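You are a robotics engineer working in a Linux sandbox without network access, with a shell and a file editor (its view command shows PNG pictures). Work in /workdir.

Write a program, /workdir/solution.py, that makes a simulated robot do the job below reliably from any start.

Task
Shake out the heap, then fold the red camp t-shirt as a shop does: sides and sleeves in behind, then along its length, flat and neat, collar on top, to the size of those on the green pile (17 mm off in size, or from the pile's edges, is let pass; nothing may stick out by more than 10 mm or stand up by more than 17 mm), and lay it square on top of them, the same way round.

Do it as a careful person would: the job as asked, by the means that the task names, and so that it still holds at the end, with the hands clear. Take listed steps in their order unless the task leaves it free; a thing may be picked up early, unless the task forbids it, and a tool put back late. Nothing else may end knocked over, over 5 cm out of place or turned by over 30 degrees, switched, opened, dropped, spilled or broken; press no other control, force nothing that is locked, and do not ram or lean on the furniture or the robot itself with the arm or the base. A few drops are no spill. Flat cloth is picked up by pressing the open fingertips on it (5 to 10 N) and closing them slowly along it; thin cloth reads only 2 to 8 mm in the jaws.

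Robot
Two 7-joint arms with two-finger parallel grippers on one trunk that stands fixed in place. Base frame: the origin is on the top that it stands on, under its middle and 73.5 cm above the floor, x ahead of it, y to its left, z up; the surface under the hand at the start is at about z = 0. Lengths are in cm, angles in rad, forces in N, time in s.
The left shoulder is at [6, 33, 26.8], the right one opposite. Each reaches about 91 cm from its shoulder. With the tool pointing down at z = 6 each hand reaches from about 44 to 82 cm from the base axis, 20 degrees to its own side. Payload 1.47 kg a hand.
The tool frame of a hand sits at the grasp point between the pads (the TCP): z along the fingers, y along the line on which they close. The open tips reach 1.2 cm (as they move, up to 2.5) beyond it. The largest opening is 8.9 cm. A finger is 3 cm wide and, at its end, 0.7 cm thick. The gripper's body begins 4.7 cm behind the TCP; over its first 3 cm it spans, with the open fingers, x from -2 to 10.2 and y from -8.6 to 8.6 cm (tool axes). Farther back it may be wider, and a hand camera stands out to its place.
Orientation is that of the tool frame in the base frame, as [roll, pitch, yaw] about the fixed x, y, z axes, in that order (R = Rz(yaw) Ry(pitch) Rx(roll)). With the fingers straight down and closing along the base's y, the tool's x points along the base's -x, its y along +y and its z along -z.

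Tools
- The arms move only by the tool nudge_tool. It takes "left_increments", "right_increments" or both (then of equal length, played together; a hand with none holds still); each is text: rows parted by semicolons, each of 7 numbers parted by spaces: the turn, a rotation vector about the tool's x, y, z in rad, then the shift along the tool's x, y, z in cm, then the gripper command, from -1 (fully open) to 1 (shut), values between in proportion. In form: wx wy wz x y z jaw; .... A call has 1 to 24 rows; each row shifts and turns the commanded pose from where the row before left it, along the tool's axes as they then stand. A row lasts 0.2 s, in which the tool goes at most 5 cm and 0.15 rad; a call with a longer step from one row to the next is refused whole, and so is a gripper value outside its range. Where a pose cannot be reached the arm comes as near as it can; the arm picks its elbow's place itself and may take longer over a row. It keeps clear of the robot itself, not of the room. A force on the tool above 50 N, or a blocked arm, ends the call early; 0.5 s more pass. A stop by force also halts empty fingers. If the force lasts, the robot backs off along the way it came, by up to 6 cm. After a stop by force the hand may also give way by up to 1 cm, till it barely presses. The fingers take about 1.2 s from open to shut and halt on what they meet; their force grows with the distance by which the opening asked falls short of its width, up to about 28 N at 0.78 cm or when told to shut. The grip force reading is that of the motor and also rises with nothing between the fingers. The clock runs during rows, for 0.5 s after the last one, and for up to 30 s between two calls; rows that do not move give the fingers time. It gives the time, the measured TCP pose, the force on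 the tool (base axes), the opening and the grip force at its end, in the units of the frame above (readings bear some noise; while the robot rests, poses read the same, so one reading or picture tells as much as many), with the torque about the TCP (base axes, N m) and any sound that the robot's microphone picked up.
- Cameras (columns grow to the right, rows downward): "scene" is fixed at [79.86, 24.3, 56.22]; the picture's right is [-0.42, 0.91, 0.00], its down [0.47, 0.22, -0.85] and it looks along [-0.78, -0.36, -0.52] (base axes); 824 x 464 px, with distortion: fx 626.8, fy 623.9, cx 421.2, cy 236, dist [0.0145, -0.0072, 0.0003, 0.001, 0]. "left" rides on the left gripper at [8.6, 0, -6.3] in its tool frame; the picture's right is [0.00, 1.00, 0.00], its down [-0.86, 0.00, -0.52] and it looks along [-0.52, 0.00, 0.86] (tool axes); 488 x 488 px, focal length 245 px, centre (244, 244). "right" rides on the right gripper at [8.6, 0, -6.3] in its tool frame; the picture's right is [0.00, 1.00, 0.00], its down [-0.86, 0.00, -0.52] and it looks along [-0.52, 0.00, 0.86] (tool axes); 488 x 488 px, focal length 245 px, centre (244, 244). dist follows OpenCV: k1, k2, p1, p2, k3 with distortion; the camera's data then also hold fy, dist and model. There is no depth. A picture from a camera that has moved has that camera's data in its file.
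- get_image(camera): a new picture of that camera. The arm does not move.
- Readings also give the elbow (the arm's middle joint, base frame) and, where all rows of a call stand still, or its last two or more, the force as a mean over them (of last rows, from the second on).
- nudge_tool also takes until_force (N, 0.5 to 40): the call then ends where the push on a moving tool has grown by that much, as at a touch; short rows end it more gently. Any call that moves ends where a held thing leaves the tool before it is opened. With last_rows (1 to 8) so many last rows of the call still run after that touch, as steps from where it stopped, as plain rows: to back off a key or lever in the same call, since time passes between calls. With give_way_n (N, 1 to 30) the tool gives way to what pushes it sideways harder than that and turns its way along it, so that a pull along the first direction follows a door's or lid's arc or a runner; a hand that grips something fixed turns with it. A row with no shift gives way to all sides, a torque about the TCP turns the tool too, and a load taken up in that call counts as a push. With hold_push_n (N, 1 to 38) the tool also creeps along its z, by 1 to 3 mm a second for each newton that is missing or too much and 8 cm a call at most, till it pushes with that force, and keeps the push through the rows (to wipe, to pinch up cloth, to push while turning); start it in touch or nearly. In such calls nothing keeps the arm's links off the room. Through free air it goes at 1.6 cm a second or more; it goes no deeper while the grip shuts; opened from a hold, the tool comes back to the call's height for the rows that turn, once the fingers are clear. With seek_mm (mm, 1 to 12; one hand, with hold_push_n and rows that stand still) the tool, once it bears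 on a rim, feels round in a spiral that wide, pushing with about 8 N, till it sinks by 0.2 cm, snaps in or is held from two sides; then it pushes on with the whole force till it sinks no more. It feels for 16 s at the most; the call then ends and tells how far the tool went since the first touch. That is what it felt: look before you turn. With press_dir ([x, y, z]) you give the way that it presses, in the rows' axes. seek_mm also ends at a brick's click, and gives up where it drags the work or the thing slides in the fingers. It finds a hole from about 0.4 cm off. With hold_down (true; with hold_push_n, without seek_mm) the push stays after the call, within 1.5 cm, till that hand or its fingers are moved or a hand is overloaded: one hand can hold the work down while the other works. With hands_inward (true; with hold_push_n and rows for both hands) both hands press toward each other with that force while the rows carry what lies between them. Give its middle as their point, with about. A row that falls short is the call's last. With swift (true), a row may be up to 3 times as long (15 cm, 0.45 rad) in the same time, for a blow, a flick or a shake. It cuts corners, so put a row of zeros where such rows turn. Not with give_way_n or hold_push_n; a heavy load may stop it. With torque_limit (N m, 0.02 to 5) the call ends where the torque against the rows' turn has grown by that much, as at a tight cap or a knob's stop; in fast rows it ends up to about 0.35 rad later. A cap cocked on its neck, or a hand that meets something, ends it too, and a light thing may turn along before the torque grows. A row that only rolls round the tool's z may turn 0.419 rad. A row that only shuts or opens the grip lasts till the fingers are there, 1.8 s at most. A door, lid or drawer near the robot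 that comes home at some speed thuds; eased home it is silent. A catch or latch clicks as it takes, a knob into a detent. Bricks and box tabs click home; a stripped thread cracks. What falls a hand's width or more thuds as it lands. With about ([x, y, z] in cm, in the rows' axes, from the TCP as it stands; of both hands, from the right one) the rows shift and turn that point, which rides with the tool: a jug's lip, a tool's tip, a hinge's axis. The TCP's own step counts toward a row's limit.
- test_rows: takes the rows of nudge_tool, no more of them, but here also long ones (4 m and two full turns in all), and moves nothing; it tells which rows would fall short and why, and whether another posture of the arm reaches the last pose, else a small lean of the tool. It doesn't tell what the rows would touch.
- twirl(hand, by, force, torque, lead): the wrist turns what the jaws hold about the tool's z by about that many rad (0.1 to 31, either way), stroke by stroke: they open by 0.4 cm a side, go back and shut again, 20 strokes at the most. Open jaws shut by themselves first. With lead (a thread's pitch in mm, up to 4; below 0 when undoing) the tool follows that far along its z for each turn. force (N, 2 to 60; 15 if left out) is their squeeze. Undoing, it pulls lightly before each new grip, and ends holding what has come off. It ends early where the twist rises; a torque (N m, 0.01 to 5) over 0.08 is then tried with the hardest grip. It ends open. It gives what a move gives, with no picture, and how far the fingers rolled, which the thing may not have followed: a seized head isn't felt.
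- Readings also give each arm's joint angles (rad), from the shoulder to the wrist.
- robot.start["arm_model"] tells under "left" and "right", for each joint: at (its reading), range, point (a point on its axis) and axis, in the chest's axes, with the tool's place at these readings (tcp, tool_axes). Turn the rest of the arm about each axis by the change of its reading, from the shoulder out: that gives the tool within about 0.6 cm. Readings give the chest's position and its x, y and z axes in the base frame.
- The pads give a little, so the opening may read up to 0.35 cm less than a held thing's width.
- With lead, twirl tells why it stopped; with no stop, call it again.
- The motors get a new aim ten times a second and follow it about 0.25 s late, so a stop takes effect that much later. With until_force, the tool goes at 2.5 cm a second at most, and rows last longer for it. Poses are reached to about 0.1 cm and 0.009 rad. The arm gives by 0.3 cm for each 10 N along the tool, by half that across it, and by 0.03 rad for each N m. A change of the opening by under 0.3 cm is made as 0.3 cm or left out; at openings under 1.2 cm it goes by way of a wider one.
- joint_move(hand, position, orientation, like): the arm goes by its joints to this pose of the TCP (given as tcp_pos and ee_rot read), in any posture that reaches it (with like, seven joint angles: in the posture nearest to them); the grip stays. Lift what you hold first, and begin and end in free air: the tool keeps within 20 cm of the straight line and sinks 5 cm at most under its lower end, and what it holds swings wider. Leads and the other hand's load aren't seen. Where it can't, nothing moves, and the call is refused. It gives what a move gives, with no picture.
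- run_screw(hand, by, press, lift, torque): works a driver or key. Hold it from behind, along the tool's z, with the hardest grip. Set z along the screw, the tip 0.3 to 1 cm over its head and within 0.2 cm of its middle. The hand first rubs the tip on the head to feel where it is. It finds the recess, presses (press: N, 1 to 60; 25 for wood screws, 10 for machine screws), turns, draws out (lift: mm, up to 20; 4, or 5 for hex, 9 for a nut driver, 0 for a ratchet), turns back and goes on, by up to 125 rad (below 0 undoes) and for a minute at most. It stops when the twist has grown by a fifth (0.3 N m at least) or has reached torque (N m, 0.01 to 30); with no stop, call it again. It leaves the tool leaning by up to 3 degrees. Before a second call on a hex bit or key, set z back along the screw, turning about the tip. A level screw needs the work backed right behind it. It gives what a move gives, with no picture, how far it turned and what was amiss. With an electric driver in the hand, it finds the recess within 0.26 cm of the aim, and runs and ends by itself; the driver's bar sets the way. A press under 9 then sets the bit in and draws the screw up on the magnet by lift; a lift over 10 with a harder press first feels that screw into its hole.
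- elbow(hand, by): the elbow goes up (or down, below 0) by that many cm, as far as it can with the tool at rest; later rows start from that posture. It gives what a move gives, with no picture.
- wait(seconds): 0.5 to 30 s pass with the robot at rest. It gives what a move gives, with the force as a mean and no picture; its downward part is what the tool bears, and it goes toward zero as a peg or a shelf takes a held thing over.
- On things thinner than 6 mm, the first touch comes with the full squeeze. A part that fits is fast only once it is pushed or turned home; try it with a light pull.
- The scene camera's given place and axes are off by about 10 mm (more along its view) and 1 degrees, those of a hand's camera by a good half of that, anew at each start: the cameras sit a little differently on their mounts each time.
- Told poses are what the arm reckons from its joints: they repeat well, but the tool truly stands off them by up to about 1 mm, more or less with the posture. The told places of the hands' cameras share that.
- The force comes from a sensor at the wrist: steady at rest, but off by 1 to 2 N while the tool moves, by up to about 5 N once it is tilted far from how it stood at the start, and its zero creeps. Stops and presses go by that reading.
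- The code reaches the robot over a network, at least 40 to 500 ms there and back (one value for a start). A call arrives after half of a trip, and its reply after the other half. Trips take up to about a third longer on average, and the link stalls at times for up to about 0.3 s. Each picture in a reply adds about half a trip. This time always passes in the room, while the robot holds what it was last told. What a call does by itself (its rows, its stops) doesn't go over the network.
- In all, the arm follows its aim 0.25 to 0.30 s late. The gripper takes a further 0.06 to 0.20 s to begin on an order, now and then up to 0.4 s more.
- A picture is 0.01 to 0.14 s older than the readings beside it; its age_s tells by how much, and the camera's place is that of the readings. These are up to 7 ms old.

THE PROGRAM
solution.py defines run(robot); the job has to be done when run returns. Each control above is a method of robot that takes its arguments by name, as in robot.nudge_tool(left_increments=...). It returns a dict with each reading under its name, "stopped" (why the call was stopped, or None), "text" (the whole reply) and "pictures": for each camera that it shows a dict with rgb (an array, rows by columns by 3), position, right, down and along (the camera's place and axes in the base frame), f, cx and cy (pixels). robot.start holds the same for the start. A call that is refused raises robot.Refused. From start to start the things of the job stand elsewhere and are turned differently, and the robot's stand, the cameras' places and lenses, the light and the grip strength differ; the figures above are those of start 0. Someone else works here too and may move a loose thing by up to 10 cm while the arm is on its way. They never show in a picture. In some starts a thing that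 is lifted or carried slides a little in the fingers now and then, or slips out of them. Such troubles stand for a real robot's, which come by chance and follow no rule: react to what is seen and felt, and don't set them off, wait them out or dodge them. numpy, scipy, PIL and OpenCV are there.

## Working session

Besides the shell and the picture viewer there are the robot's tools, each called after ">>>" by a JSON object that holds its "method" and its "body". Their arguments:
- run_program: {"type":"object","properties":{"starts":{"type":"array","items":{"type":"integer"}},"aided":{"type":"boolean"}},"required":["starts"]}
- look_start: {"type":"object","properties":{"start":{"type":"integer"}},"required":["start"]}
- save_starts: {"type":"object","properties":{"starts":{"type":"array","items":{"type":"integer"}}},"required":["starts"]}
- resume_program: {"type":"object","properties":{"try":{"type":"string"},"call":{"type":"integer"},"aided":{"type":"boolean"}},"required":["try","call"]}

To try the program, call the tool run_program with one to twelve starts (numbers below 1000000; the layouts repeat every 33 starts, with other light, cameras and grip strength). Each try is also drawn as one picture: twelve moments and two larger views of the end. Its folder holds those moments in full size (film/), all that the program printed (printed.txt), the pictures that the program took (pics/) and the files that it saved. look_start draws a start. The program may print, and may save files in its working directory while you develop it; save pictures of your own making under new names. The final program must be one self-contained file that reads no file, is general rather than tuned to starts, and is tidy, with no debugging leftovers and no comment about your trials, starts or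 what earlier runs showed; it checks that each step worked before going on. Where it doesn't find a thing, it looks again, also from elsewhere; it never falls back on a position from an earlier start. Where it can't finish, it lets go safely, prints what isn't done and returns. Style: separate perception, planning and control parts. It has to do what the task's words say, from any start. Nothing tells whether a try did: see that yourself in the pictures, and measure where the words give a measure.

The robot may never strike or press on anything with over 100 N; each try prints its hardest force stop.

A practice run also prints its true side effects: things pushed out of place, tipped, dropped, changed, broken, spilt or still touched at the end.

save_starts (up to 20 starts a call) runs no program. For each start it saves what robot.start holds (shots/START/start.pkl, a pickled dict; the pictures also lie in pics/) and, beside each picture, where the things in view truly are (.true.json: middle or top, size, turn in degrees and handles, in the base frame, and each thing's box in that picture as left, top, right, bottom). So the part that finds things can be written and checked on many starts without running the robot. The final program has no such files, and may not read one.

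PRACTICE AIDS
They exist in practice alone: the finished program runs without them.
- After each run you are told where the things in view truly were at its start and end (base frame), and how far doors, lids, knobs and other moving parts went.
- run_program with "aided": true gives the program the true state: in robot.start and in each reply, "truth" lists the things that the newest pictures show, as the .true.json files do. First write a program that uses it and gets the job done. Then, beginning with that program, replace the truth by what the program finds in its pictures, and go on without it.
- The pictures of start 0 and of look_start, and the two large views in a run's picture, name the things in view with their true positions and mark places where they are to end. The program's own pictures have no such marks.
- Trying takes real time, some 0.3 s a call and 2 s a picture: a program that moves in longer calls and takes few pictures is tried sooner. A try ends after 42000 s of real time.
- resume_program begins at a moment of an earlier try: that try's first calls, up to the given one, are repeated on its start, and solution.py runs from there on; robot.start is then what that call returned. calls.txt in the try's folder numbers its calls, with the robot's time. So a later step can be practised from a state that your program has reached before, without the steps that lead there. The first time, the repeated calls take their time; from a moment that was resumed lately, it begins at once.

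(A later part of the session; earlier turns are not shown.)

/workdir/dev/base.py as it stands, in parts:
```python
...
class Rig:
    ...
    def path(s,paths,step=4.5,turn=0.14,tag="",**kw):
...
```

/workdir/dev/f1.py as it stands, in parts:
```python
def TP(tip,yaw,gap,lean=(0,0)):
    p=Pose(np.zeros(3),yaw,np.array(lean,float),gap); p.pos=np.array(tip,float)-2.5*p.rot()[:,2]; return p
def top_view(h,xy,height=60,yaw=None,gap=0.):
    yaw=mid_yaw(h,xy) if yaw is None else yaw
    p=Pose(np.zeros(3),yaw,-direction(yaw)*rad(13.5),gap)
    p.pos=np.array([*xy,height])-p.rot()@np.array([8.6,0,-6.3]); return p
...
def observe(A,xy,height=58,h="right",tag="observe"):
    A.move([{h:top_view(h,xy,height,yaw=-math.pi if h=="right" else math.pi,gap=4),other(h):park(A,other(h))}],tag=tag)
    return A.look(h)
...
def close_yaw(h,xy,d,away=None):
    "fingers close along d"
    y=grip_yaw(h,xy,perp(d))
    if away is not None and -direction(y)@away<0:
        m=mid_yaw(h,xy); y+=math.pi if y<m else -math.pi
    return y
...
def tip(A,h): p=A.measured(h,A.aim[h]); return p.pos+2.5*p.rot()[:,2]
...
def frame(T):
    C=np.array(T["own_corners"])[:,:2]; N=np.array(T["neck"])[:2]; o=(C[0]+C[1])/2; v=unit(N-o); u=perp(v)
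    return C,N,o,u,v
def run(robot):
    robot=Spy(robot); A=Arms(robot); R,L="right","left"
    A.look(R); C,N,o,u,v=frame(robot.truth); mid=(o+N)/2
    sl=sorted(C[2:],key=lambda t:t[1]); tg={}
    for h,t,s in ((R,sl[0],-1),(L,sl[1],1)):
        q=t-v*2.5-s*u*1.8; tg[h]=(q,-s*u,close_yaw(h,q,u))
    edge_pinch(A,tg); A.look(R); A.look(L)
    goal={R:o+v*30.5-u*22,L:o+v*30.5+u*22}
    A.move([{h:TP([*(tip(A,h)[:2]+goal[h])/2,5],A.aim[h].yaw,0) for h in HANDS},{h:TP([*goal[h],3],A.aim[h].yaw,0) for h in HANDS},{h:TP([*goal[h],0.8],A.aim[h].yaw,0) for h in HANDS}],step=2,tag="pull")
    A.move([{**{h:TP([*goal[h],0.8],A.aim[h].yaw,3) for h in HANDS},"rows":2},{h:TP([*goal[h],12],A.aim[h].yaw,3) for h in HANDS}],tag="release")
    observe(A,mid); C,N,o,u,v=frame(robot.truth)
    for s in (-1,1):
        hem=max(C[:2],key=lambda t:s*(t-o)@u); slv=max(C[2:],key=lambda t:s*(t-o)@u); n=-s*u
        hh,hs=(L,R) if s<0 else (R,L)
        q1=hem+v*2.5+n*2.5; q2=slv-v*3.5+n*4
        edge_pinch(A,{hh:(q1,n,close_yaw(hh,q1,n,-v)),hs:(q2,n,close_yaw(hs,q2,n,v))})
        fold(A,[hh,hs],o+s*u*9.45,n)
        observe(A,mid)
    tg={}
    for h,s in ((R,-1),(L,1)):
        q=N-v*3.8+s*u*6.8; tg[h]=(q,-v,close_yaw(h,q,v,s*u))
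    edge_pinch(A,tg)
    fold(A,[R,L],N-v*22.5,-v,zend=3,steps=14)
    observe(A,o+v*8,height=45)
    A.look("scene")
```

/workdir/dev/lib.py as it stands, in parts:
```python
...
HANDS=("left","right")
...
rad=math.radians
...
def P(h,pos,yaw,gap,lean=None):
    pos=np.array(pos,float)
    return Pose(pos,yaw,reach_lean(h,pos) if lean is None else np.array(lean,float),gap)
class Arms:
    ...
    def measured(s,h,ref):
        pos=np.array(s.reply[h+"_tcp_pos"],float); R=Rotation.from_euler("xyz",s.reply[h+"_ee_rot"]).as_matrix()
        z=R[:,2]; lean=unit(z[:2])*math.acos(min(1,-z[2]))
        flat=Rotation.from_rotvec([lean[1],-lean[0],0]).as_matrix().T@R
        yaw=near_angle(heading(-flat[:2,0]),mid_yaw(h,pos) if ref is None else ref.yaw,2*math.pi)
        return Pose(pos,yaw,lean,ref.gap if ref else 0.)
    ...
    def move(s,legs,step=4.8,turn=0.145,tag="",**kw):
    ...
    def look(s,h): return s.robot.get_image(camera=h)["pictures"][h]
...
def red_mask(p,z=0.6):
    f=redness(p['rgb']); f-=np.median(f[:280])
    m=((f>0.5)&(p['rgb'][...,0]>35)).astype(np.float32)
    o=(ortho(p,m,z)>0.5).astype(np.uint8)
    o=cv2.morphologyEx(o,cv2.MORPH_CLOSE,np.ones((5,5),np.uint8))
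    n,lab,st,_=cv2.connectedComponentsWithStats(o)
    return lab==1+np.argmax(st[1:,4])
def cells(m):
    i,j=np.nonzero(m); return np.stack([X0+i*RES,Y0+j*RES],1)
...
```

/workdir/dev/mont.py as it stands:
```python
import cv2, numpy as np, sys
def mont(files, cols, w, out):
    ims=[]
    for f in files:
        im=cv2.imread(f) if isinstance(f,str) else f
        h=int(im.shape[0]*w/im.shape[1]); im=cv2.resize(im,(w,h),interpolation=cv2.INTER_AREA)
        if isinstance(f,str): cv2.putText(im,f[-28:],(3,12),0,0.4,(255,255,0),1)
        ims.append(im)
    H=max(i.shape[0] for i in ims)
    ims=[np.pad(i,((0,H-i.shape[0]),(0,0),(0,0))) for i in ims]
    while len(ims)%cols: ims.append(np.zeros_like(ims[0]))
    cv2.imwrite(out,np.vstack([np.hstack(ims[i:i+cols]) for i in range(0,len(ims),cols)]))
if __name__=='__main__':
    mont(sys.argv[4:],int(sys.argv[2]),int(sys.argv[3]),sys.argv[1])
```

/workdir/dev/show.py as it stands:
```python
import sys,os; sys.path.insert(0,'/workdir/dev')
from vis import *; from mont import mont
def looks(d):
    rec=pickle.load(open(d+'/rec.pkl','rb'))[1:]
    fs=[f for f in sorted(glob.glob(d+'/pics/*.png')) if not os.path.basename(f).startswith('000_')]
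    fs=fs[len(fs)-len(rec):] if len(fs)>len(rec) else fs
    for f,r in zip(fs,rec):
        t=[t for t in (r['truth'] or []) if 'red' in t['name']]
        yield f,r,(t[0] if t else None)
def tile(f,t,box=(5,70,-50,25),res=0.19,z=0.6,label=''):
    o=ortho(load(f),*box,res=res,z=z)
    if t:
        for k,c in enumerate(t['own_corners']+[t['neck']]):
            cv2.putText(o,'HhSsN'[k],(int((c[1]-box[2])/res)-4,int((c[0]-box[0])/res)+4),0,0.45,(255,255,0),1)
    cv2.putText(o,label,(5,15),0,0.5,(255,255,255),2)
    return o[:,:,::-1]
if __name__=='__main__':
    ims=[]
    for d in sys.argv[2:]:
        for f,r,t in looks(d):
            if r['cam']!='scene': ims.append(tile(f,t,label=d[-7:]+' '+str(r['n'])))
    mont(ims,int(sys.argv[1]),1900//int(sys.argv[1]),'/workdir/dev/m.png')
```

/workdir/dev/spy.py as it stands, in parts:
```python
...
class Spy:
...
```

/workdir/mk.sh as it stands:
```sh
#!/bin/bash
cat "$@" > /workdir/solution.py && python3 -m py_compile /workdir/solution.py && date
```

```bash
cd /workdir; cut -c1-230 runs/009_start8/log.txt; ls runs/009_start8/pics; python3 dev/mont.py dev/m.png 4 480 $(ls runs/009_start8/pics/*.png | tail -12)
```

```text
[1] look right  {'own_corners': [[16.1, -26.8, 1.1], [17.3, 3.8, 2.2], [45.1, 8.1, 0.3], [45.5, -26.2, 0.1]], 'neck': [54.8, -8.8, 0.3], 'lies_open': 0.79, 'top_z': 3.3}
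[2] approach t=147.2 real=39 | l [42.74, 7.89, 3.07] F[-0.4, 0.1, 0.1] g3.4 e54 | r [43.12, -26.47, 3.07] F[-0.2, -0.2, 0.5] g3.4 e55 
[3] pinch t=150.0 real=106 | l [43.02, 6.12, 2.83] F[0.1, 0.7, 5.1] g0.24 e53 | r [43.16, -24.7, 2.88] F[-0.1, -1.1, 4.7] g0.24 e55 
[4] look right pinch {'own_corners': [[16.1, -26.8, 1.1], [17.3, 3.8, 2.2], [45.6, 7.4, 0.4], [45.8, -25.9, 0.1]], 'neck': [54.8, -8.7, 0.3], 'lies_open': 0.79, 'top_z': 3.0}
[5] look left pinch {'own_corners': [[16.1, -26.8, 1.1], [17.3, 3.8, 2.2], [45.6, 7.4, 0.4], [45.8, -25.9, 0.1]], 'neck': [54.8, -8.7, 0.3], 'lies_open': 0.79, 'top_z': 3.0}
[6] pull t=153.3 real=155 | l [45.38, 12.62, 3.02] F[-0.4, -1.9, 0.7] g0.24 e54 | r [48.53, -31.3, 2.99] F[-0.2, 1.3, -0.1] g0.24 e54 
[7] release t=155.1 real=168 | l [45.54, 12.61, 14.47] F[-0.6, -0.1, 0.1] g2.96 e56 | r [48.66, -31.37, 14.54] F[0.4, 0.0, -0.5] g3.04 e56 
[8] observe t=158.4 real=171 | l [32.02, 34.53, 35.1] F[-0.4, 0.1, -0.3] g3.96 e52 | r [29.02, -10.11, 49.93] F[0.2, -0.1, 0.0] g4.04 e55 
[9] look right observe {'own_corners': [[23.5, -27.0, 1.0], [22.6, 2.8, 2.7], [48.5, 12.8, 0.1], [51.7, -30.5, 0.2]], 'neck': [55.7, -7.9, 0.3], 'lies_open': 0.76, 'top_z': 3.1}
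[10] approach t=162.4 real=174 | l [28.11, -4.04, 21.61] F[-0.6, -0.1, 0.2] g3.64 e57 | r [41.12, -21.88, 27.05] F[-0.2, 0.1, -0.3] g3.76 e55 
[11] approach t=165.8 real=181 | l [25.95, -25.93, 2.98] F[-0.5, 0.0, 0.4] g3.64 e44 | r [48.06, -28.54, 2.97] F[-0.1, 0.0, 0.1] g3.44 e54 
[12] pinch t=168.5 real=215 | l [25.87, -24.46, 2.81] F[-0.2, -1.8, 5.5] g0.32 e45 | r [47.96, -26.86, 2.83] F[0.8, -1.3, 5.8] g0.4 e54 
[13] fold t=171.3 real=251 | l [24.87, -17.18, 3.12] F[-0.2, 0.5, 1.9] g0.32 e49 | r [45.48, -9.43, 3.08] F[0.3, -0.2, 0.9] g0.36 e46 
[14] look left fold {'own_corners': [[21.6, -17.4, 2.2], [19.2, 2.4, 1.7], [48.3, 12.8, 0.1], [48.8, -11.8, 2.5]], 'neck': [55.7, -8.1, 0.3], 'lies_open': 0.64, 'top_z': 3.5}
[15] release t=174.9 real=278 | l [24.61, -14.38, 17.06] F[-0.5, -0.1, 0.0] g3.6 e52 | r [45.49, -6.55, 17.31] F[0.0, -0.2, -0.2] g3.36 e56 
[16] observe t=177.9 real=280 | l [31.85, 34.68, 34.85] F[-0.5, 0.0, -0.1] g3.92 e41 | r [28.84, -10.04, 49.88] F[0.3, -0.2, -0.1] g3.96 e55 
[17] look right observe {'own_corners': [[21.4, -17.5, 2.6], [19.1, 2.5, 1.7], [48.3, 12.8, 0.1], [49.0, -9.9, 2.4]], 'neck': [55.7, -8.1, 0.3], 'lies_open': 0.65, 'top_z': 4.1}
[18] approach t=182.1 real=284 | l [39.96, 20.05, 22.26] F[-0.5, -0.1, -0.2] g3.92 e53 | r [26.79, -2.58, 28.29] F[-0.4, 0.0, -0.3] g3.64 e55 
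[19] approach t=186.5 real=295 | l [45.34, 10.34, 2.91] F[-0.1, -0.3, 0.9] g3.48 e52 | r [25.45, 2.33, 2.96] F[0.2, -0.3, 0.0] g3.64 e54 
[20] pinch t=189.4 real=324 | l [45.79, 8.68, 2.87] F[-1.1, 1.5, 7.0] g0.4 e51 | r [25.77, 0.85, 2.7] F[0.0, 1.6, 5.7] g0.28 e54 
[21] fold t=192.1 real=357 | l [47.73, -7.66, 5.33] F[-0.9, -0.8, 0.0] g0.4 e28 | r [26.55, -5.98, 3.71] F[-0.3, -0.1, -0.3] g0.28 e48  left hand out of reach, approached as far as the arm can: row 9 (row 9: the arm is stretched; 
[22] look right fold {'own_corners': [[21.4, -17.5, 2.5], [21.4, -3.9, 3.5], [50.7, -4.8, 3.2], [49.0, -9.9, 2.4]], 'neck': [55.7, -8.0, 0.3], 'lies_open': 0.48, 'top_z': 5.3}
[23] release t=194.0 real=376 | l [47.73, -7.71, 5.38] F[-1.1, -1.1, 0.2] g1.2 e28 | r [26.66, -5.91, 3.53] F[0.2, -0.1, -0.3] g1.28 e47  left hand out of reach, approached as far as the arm can: row 1 (row 1: the arm is stretched
[24] observe t=198.0 real=396 | l [39.54, 14.24, 20.68] F[-0.9, -0.5, 0.1] g3.8 e55 | r [27.71, -8.03, 27.54] F[0.0, -0.1, -0.4] g3.56 e51 
[25] observe t=201.8 real=399 | l [31.96, 34.62, 35.07] F[-0.4, -0.5, -0.1] g4.08 e51 | r [28.75, -10.07, 49.84] F[0.3, -0.2, -0.3] g3.84 e54 
[26] look right observe {'own_corners': [[21.4, -17.5, 2.5], [20.6, -4.5, 2.5], [50.0, -3.3, 3.0], [49.0, -9.8, 2.4]], 'neck': [55.7, -8.0, 0.3], 'lies_open': 0.5, 'top_z': 5.5}
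[27] approach t=206.3 real=408 | l [52.89, -1.44, 3.07] F[-0.5, -0.5, 1.0] g3.48 e42 | r [54.49, -15.06, 2.94] F[-0.1, 0.1, 0.1] g3.56 e51 
[28] pinch t=209.1 real=438 | l [51.36, -1.63, 2.92] F[0.4, -0.4, 5.9] g0.36 e43 | r [53.0, -15.18, 2.73] F[1.9, 0.2, 5.7] g0.52 e51 
[29] fold t=215.2 real=504 | l [21.8, -5.5, 16.1] F[-0.5, -0.9, -0.6] g0.32 e49 | r [24.0, -19.02, 16.39] F[0.0, 0.0, -0.1] g0.24 e30  right hand out of reach, approached as far as the arm can: row 18 (row 18: joint 4, 7 at its en
[30] look right fold {'own_corners': [[21.2, -18.4, 3.0], [20.6, -4.3, 2.5], [29.6, -1.3, 3.0], [28.7, -16.2, 0.5]], 'neck': [24.6, -11.7, 15.1], 'lies_open': 0.26, 'top_z': 16.1}
[31] release t=217.1 real=523 | l [19.62, -5.72, 13.25] F[-0.6, -0.7, -0.2] g0.64 e46 | r [23.98, -19.01, 16.39] F[0.0, -0.3, -0.1] g0.64 e30  right hand out of reach, approached as far as the arm can: row 1 (row 1: joint 4, 7 at 
[32] observe t=220.5 real=539 | l [31.97, 34.63, 35.05] F[-0.3, -0.6, 0.0] g3.92 e52 | r [24.14, -11.05, 36.87] F[-0.2, -0.4, -0.3] g4.0 e44 
[33] look right observe {'own_corners': [[21.1, -18.1, 2.5], [20.5, -4.3, 2.0], [29.8, -0.3, 2.6], [28.8, -16.1, 0.4]], 'neck': [19.0, -10.1, 1.3], 'lies_open': 0.28, 'top_z': 6.3}
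[34] look scene observe {'own_corners': [[21.1, -18.1, 2.5], [20.5, -4.3, 2.0], [29.8, -0.3, 2.6], [28.8, -16.1, 0.4]], 'neck': [19.0, -10.1, 1.3], 'lies_open': 0.28, 'top_z': 6.3}
066_right.json
066_right.png
070_right.json
070_right.png
071_left.json
071_left.png
076_right.json
076_right.png
082_left.json
082_left.png
086_right.json
086_right.png
092_right.json
092_right.png
097_right.json
097_right.png
102_right.json
102_right.png
106_right.json
106_right.png
107_scene.json
107_scene.png
```

View /workdir/dev/m.png

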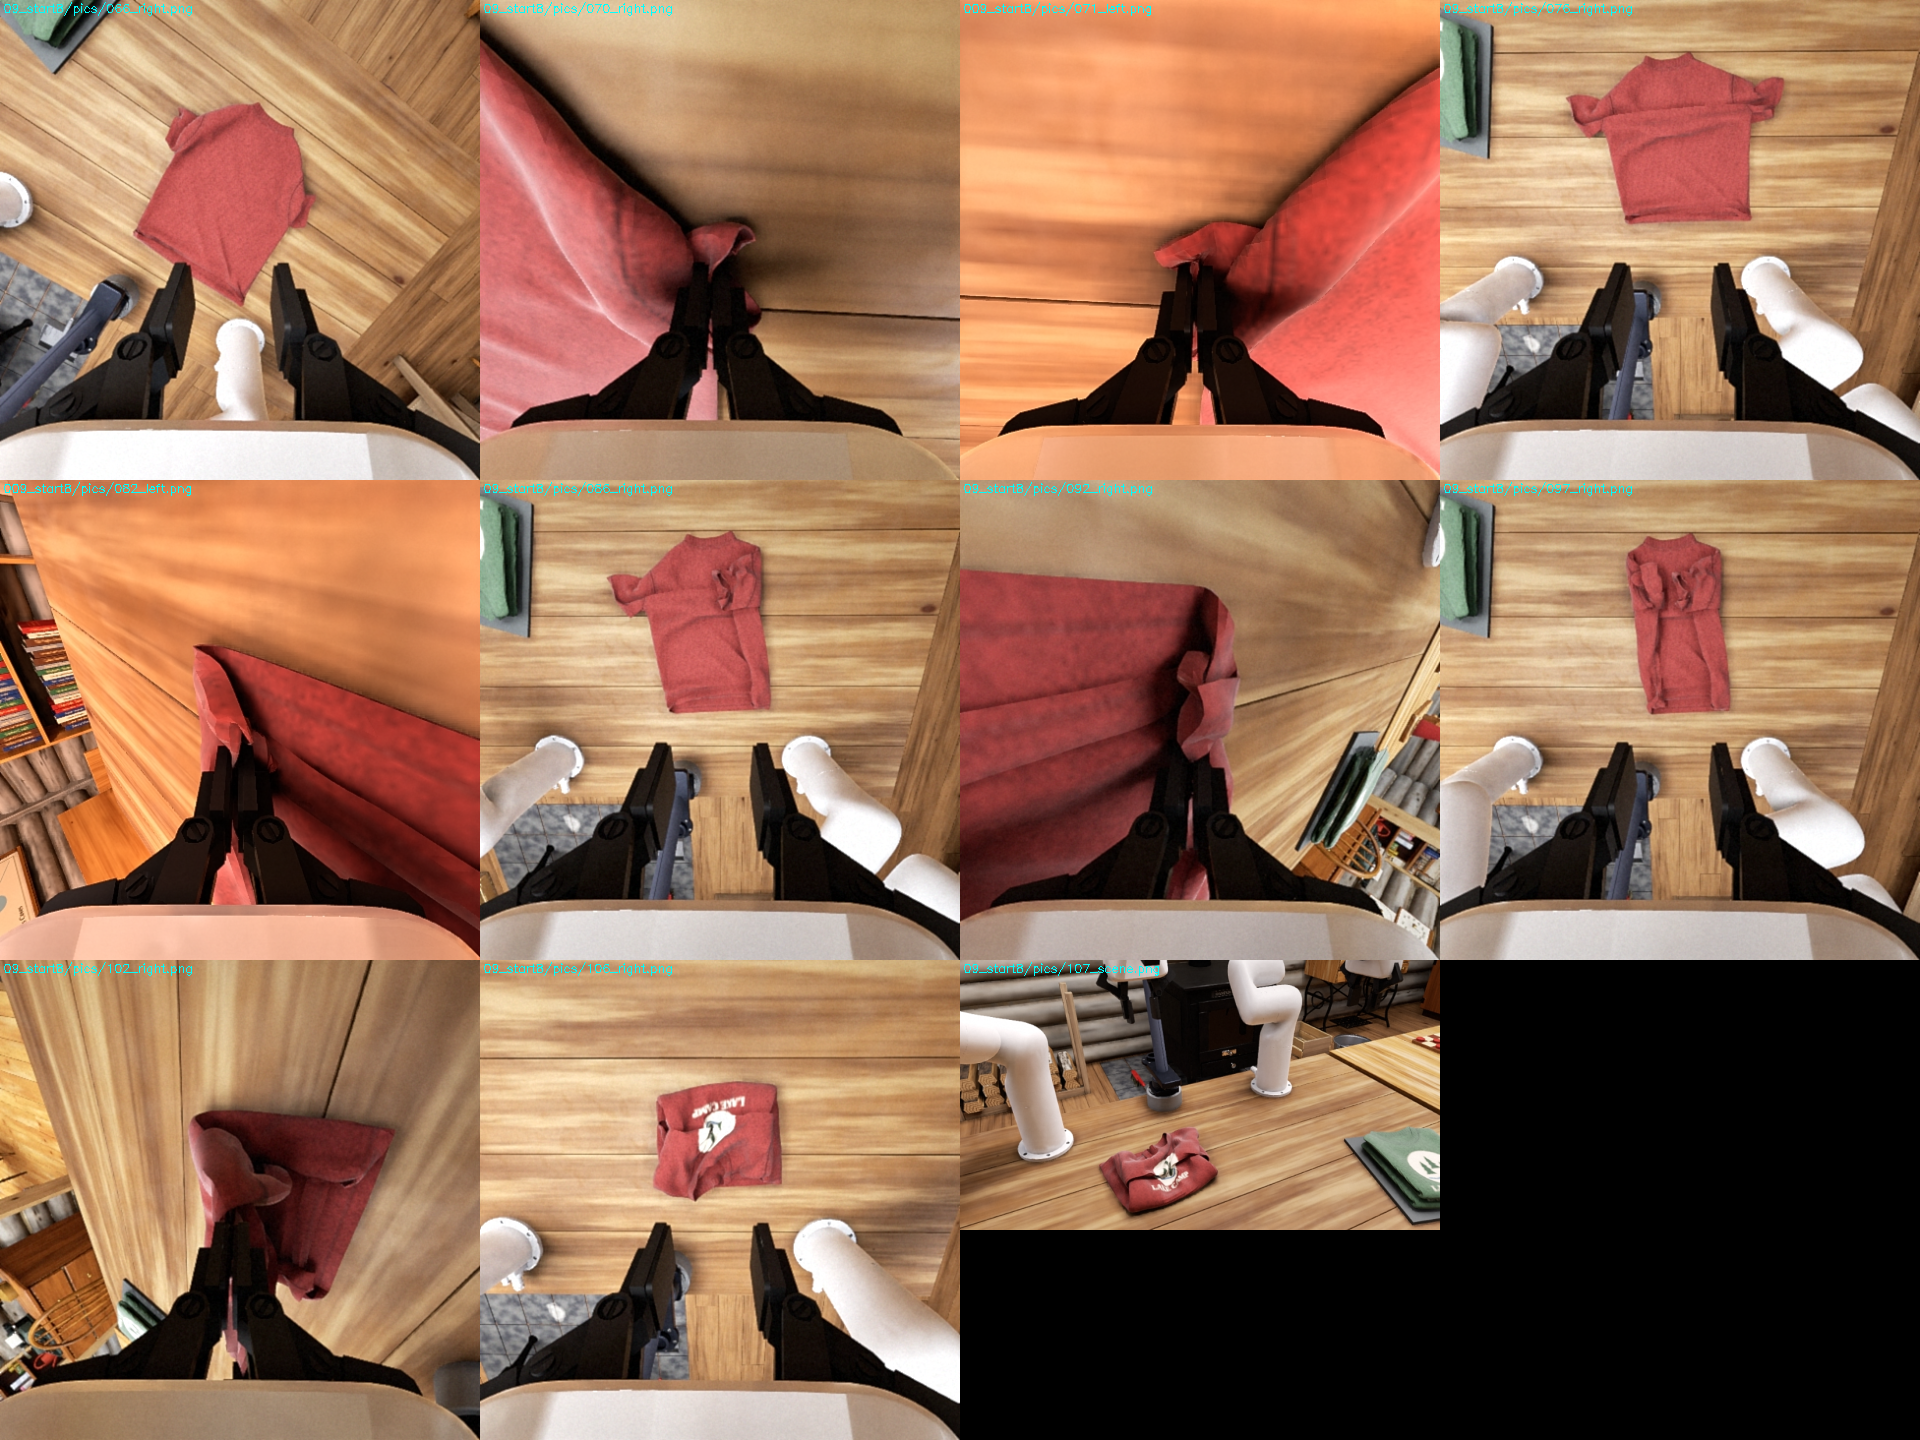

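```bash
cd /workdir; python3 - <<'E'
import sys; sys.path.insert(0,'dev')
from show import *
ims=[]
for d,ns in (('runs/009_start8',(1,9,26)),('runs/008_start6',(35,46)),('runs/008_start9',(35,))):
    for f,r,t in looks(d):
        if r['n'] in ns: ims.append(tile(f,t,box=(10,60,-37,20),res=0.09,label=d[-7:]+' '+str(r['n'])))
mont(ims,3,633,'dev/m.png')
E
```

```text
(no output)
```

View /workdir/dev/m.png

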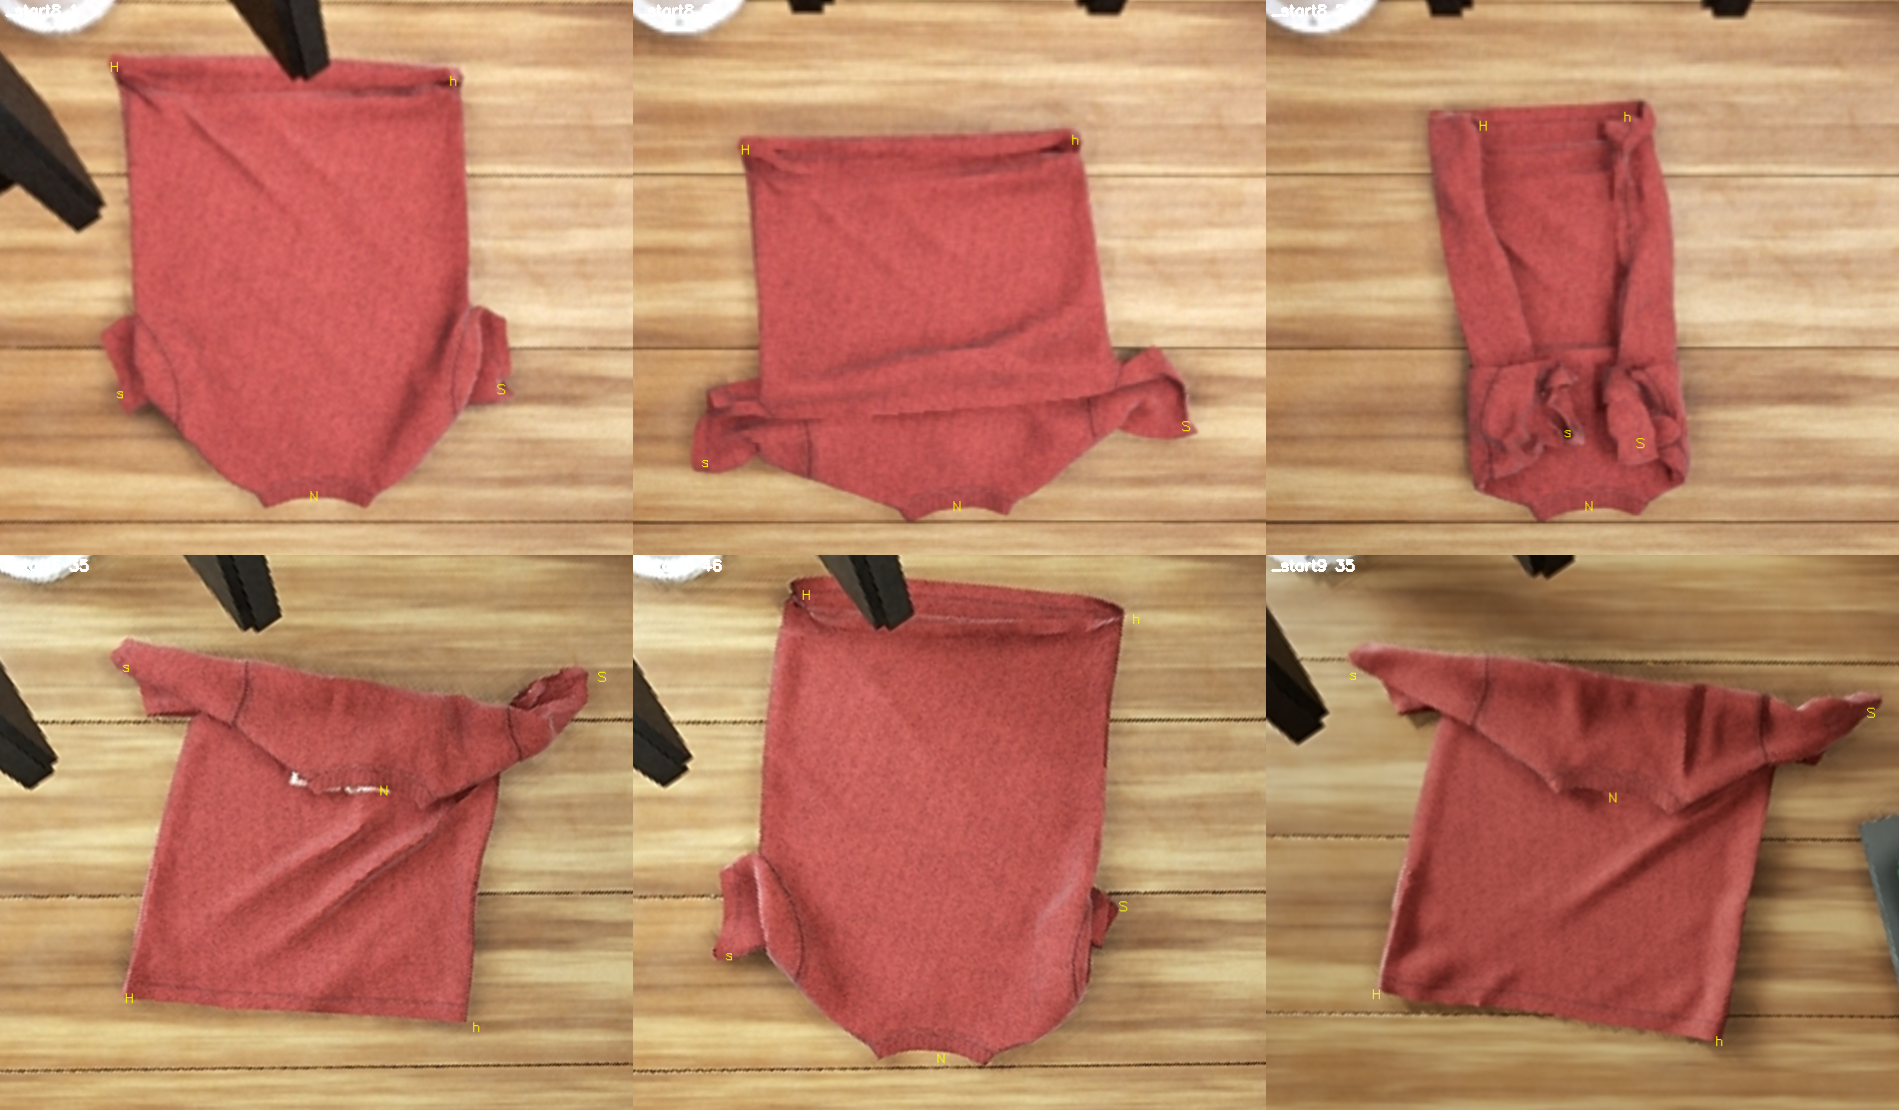

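```bash
cd /workdir; python3 - <<'E'
s=open('dev/f1.py').read()
open('dev/fl.py','w').write(s[:s.index('def run(')])
E
cat > dev/f2.py <<'E'
def run(robot):
    robot=Spy(robot); A=Arms(robot); R,L="right","left"
    pic=A.look(R); C,N,o,u,v=frame(robot.truth); mid=(o+N)/2
    Q=cells(red_mask(pic,0.3))
    def edge(s,vv):
        b=Q[np.abs((Q-o)@v-vv)<1]; return o+v*vv+s*u*np.max(s*(b-o)@u)
    for vv,var in ((16,{R:(3.5,2.5,1.),L:(2.5,1.5,1.)}),(8,{R:(3.,1.5,0.),L:(2.,2.7,0.)})):
        S={R:-1,L:1}; n={h:-S[h]*u for h in HANDS}; e={h:edge(S[h],vv) for h in HANDS}
        yaw={h:close_yaw(h,e[h],u,v) for h in HANDS}
        at=lambda z:{h:P(h,[*(e[h]+n[h]*(var[h][1]-var[h][0]/2)),z],yaw[h],var[h][0]) for h in HANDS}
        A.move([at(14),at(6),{**at(3.0),"rows":3}],tag="approach"); A.look(R); A.look(L)
        now={h:A.measured(h,A.aim[h]) for h in HANDS}
        A.move([{**now,"rows":3},{**{h:replace(p,gap=0.,pos=p.pos+[*(n[h]*max(0.07,var[h][2]*var[h][0]/2)),0]) for h,p in now.items()},"rows":6},{"rows":1}],hold_push_n=6,tag="pinch")
        t={h:tip(A,h) for h in HANDS}
        up={h:TP(t[h]+[*(n[h]*1.5),4],yaw[h],0) for h in HANDS}
        A.move([up],step=2,tag="up"); A.look(R); A.look(L)
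        A.move([{h:TP([*(t[h][:2]),0.7],yaw[h],0) for h in HANDS},{**{h:TP([*(t[h][:2]),0.7],yaw[h],2.) for h in HANDS},"rows":2}],step=2,tag="open"); A.look(R); A.look(L)
        A.move([{h:TP([*(t[h][:2]-n[h]*4.5),0.7],yaw[h],2.) for h in HANDS},{h:TP([*(t[h][:2]-n[h]*4.5-v*2),5],yaw[h],2.) for h in HANDS}],step=1.5,tag="sweep"); A.look(R); A.look(L)
    A.move([{h:replace(A.aim[h],pos=A.aim[h].pos+[0,0,15]) for h in HANDS}])
    observe(A,mid,45)
E
./mk.sh dev/lib.py dev/spy.py dev/fl.py dev/f2.py
```

```text
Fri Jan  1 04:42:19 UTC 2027
```

>>> {"method": "resume_program", "body": {"try": "008_start8", "call": 45, "aided": true}}

```text
start 8: the program ran to its end; ended at 190 s after 30 calls; force stops 0; side effects: none; picture: runs/010_start8/film.png
truly, at the start (base frame, cm): red camp t-shirt middle [41.7, -7.1, 2.9], its own corners (two of the hem, then the upper outer ends) [[36.8, -3.9, 0.1], [43.1, -4.9, 0.1], [50.1, -4.5, 0.2], [34.6, -9.6, 0.1]], the middle of its top edge [47.5, -8.3, 1.7], 20% lying open; folded green t-shirt middle [51.6, 40.8, 4.0], turned 76.0 degrees
truly, at the end (base frame, cm): red camp t-shirt middle [34.4, -10.5, 0.6], its own corners (two of the hem, then the upper outer ends) [[15.1, -26.9, 1.7], [13.7, 3.6, 1.4], [44.9, 8.2, 0.3], [45.1, -26.8, 0.1]], the middle of its top edge [54.4, -9.4, 0.3], 84% lying open; folded green t-shirt middle [51.6, 40.8, 4.0], turned 76.0 degrees; folded green t-shirt middle [51.7, 40.6, 1.9], turned 73.0 degrees; shirt board middle [51.8, 40.4, 0.5], turned 74.0 degrees
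```

```bash
cd /workdir; d=$(ls -d runs/* | tail -1); grep -v look $d/log.txt | cut -c1-200; python3 - $d <<'E'
import sys,glob,cv2; sys.path.insert(0,'dev')
from mont import mont
fs=sorted(glob.glob(sys.argv[1]+'/pics/*.png'))[1:]
ims=[cv2.imread(f)[150:390,124:364] for f in fs[:16]]
order=[0,2,4,6,1,3,5,7,8,10,12,14,9,11,13,15]
mont([ims[i] for i in order]+[cv2.imread(fs[-1])[30:290,114:374]],4,360,'dev/m.png')
E
```

```text
[2] approach t=147.3 real=11 | l [31.7, 4.84, 3.09] F[-0.4, -0.1, 0.1] g2.6 e55 | r [33.68, -24.48, 3.04] F[0.0, 0.0, -0.3] g3.4 e56 
[5] pinch t=150.8 real=40 | l [31.84, 3.52, 2.73] F[-0.3, 1.6, 5.2] g0.28 e55 | r [33.83, -22.74, 2.68] F[0.2, -1.9, 6.5] g0.24 e56 
[6] up t=152.8 real=58 | l [31.91, 2.02, 6.45] F[-0.3, -0.1, -0.1] g0.24 e55 | r [33.58, -21.18, 6.44] F[-0.2, 0.2, -0.4] g0.24 e56 
[9] open t=155.7 real=85 | l [31.82, 3.54, 3.26] F[-0.5, 0.0, 0.1] g2.04 e55 | r [33.86, -22.8, 3.19] F[0.2, -0.2, 0.0] g2.04 e57 
[12] sweep t=158.6 real=103 | l [29.5, 7.9, 7.48] F[-0.2, -0.4, -0.1] g2.04 e56 | r [32.17, -27.28, 7.51] F[0.2, 0.1, -0.4] g2.04 e55 
[15] approach t=161.8 real=109 | l [23.79, 3.09, 3.0] F[-0.2, 0.2, 0.2] g2.04 e56 | r [25.75, -25.52, 3.02] F[0.0, -0.1, -0.3] g3.04 e55 
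[18] pinch t=176.7 real=239 | l [23.86, 2.78, 2.75] F[-0.4, -1.5, 5.0] g0.2 e56 | r [25.85, -25.46, 2.69] F[0.2, 1.3, 4.9] g0.24 e56 
[19] up t=178.1 real=253 | l [23.86, 1.48, 6.52] F[-0.3, -0.1, -0.3] g0.2 e56 | r [25.55, -23.9, 6.5] F[0.2, 0.0, -0.1] g0.24 e53 
[22] open t=181.4 real=281 | l [23.96, 2.77, 3.16] F[-0.7, -0.1, -0.1] g2.0 e56 | r [25.81, -25.49, 3.12] F[0.1, 0.1, -0.2] g2.04 e55 
[25] sweep t=184.5 real=296 | l [21.57, 7.08, 7.55] F[-0.3, -0.1, -0.1] g2.0 e56 | r [24.26, -30.13, 7.54] F[0.0, -0.4, -0.1] g2.04 e44 
[28]  t=186.8 real=298 | l [21.56, 7.06, 22.61] F[-0.4, -0.2, 0.0] g2.0 e52 | r [24.22, -30.14, 22.55] F[0.1, -0.1, -0.6] g2.04 e40 
[29] observe t=189.8 real=301 | l [31.9, 34.59, 35.0] F[-0.5, -0.4, -0.1] g4.0 e52 | r [28.89, -10.25, 36.87] F[0.2, -0.1, 0.0] g3.96 e53 
```

View /workdir/dev/m.png

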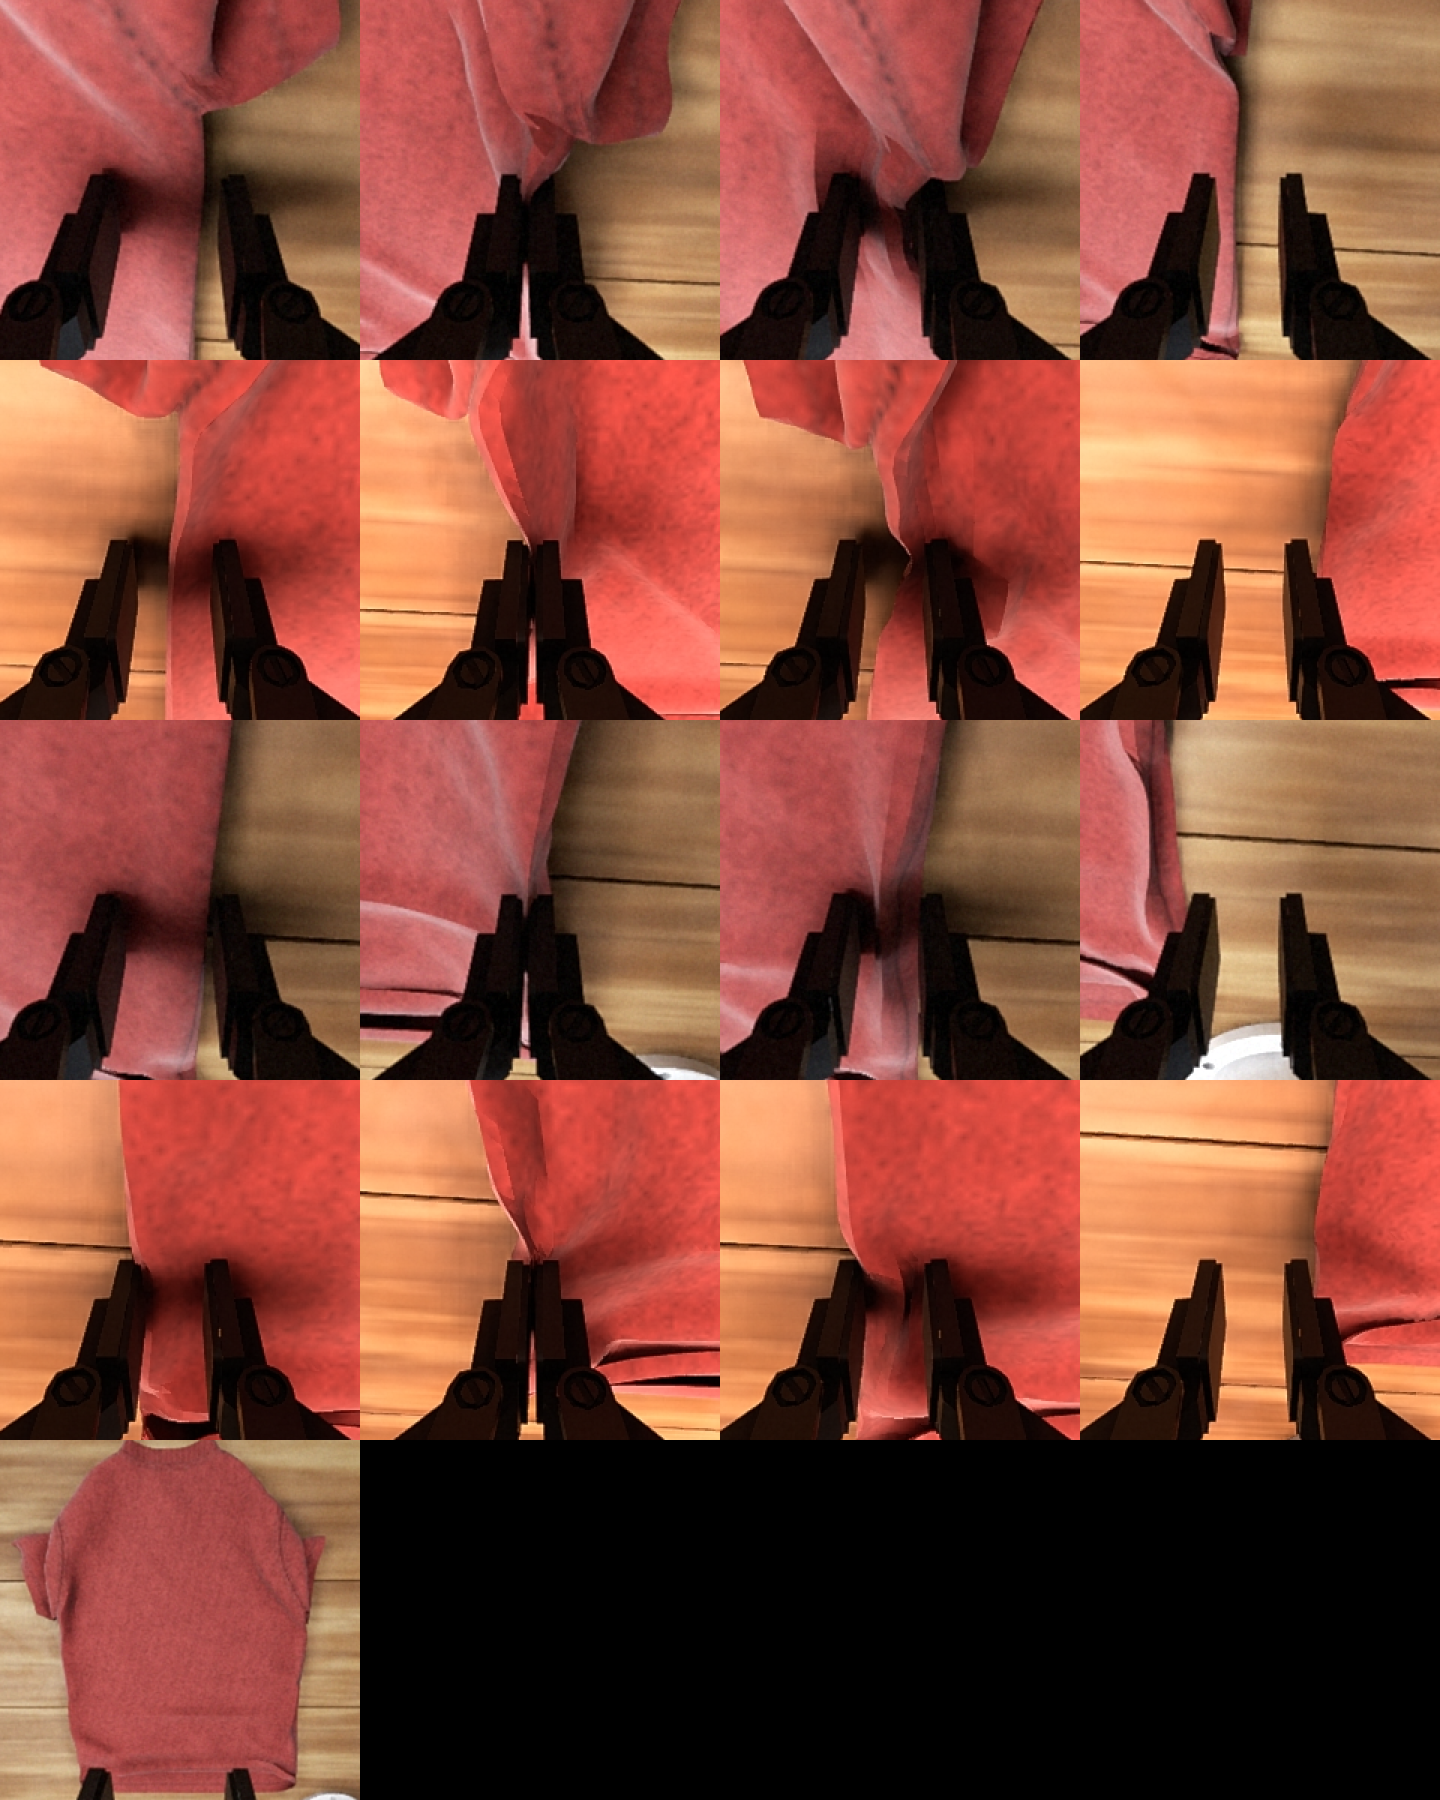

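```bash
cd /workdir; cat > dev/s1.py <<'E'
def run(robot):
    robot=Spy(robot); A=Arms(robot); R,L="right","left"
    for (xr,yr,hr,ar),(xl,yl,hl,al) in (((30,-30,56,-100),(32,30,56,100)),((42,-18,58,-180),(42,22,58,180)),((30,-32,60,-180),(28,36,60,180)),((40,-20,46,-260),(42,24,46,260))):
        A.move([{R:top_view(R,[xr,yr],hr,rad(ar),8.9),L:top_view(L,[xl,yl],hl,rad(al),8.9)}],tag="survey")
        A.look(R); A.look(L)
E
./mk.sh dev/lib.py dev/spy.py dev/fl.py dev/s1.py
```

```text
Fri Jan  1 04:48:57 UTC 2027
```

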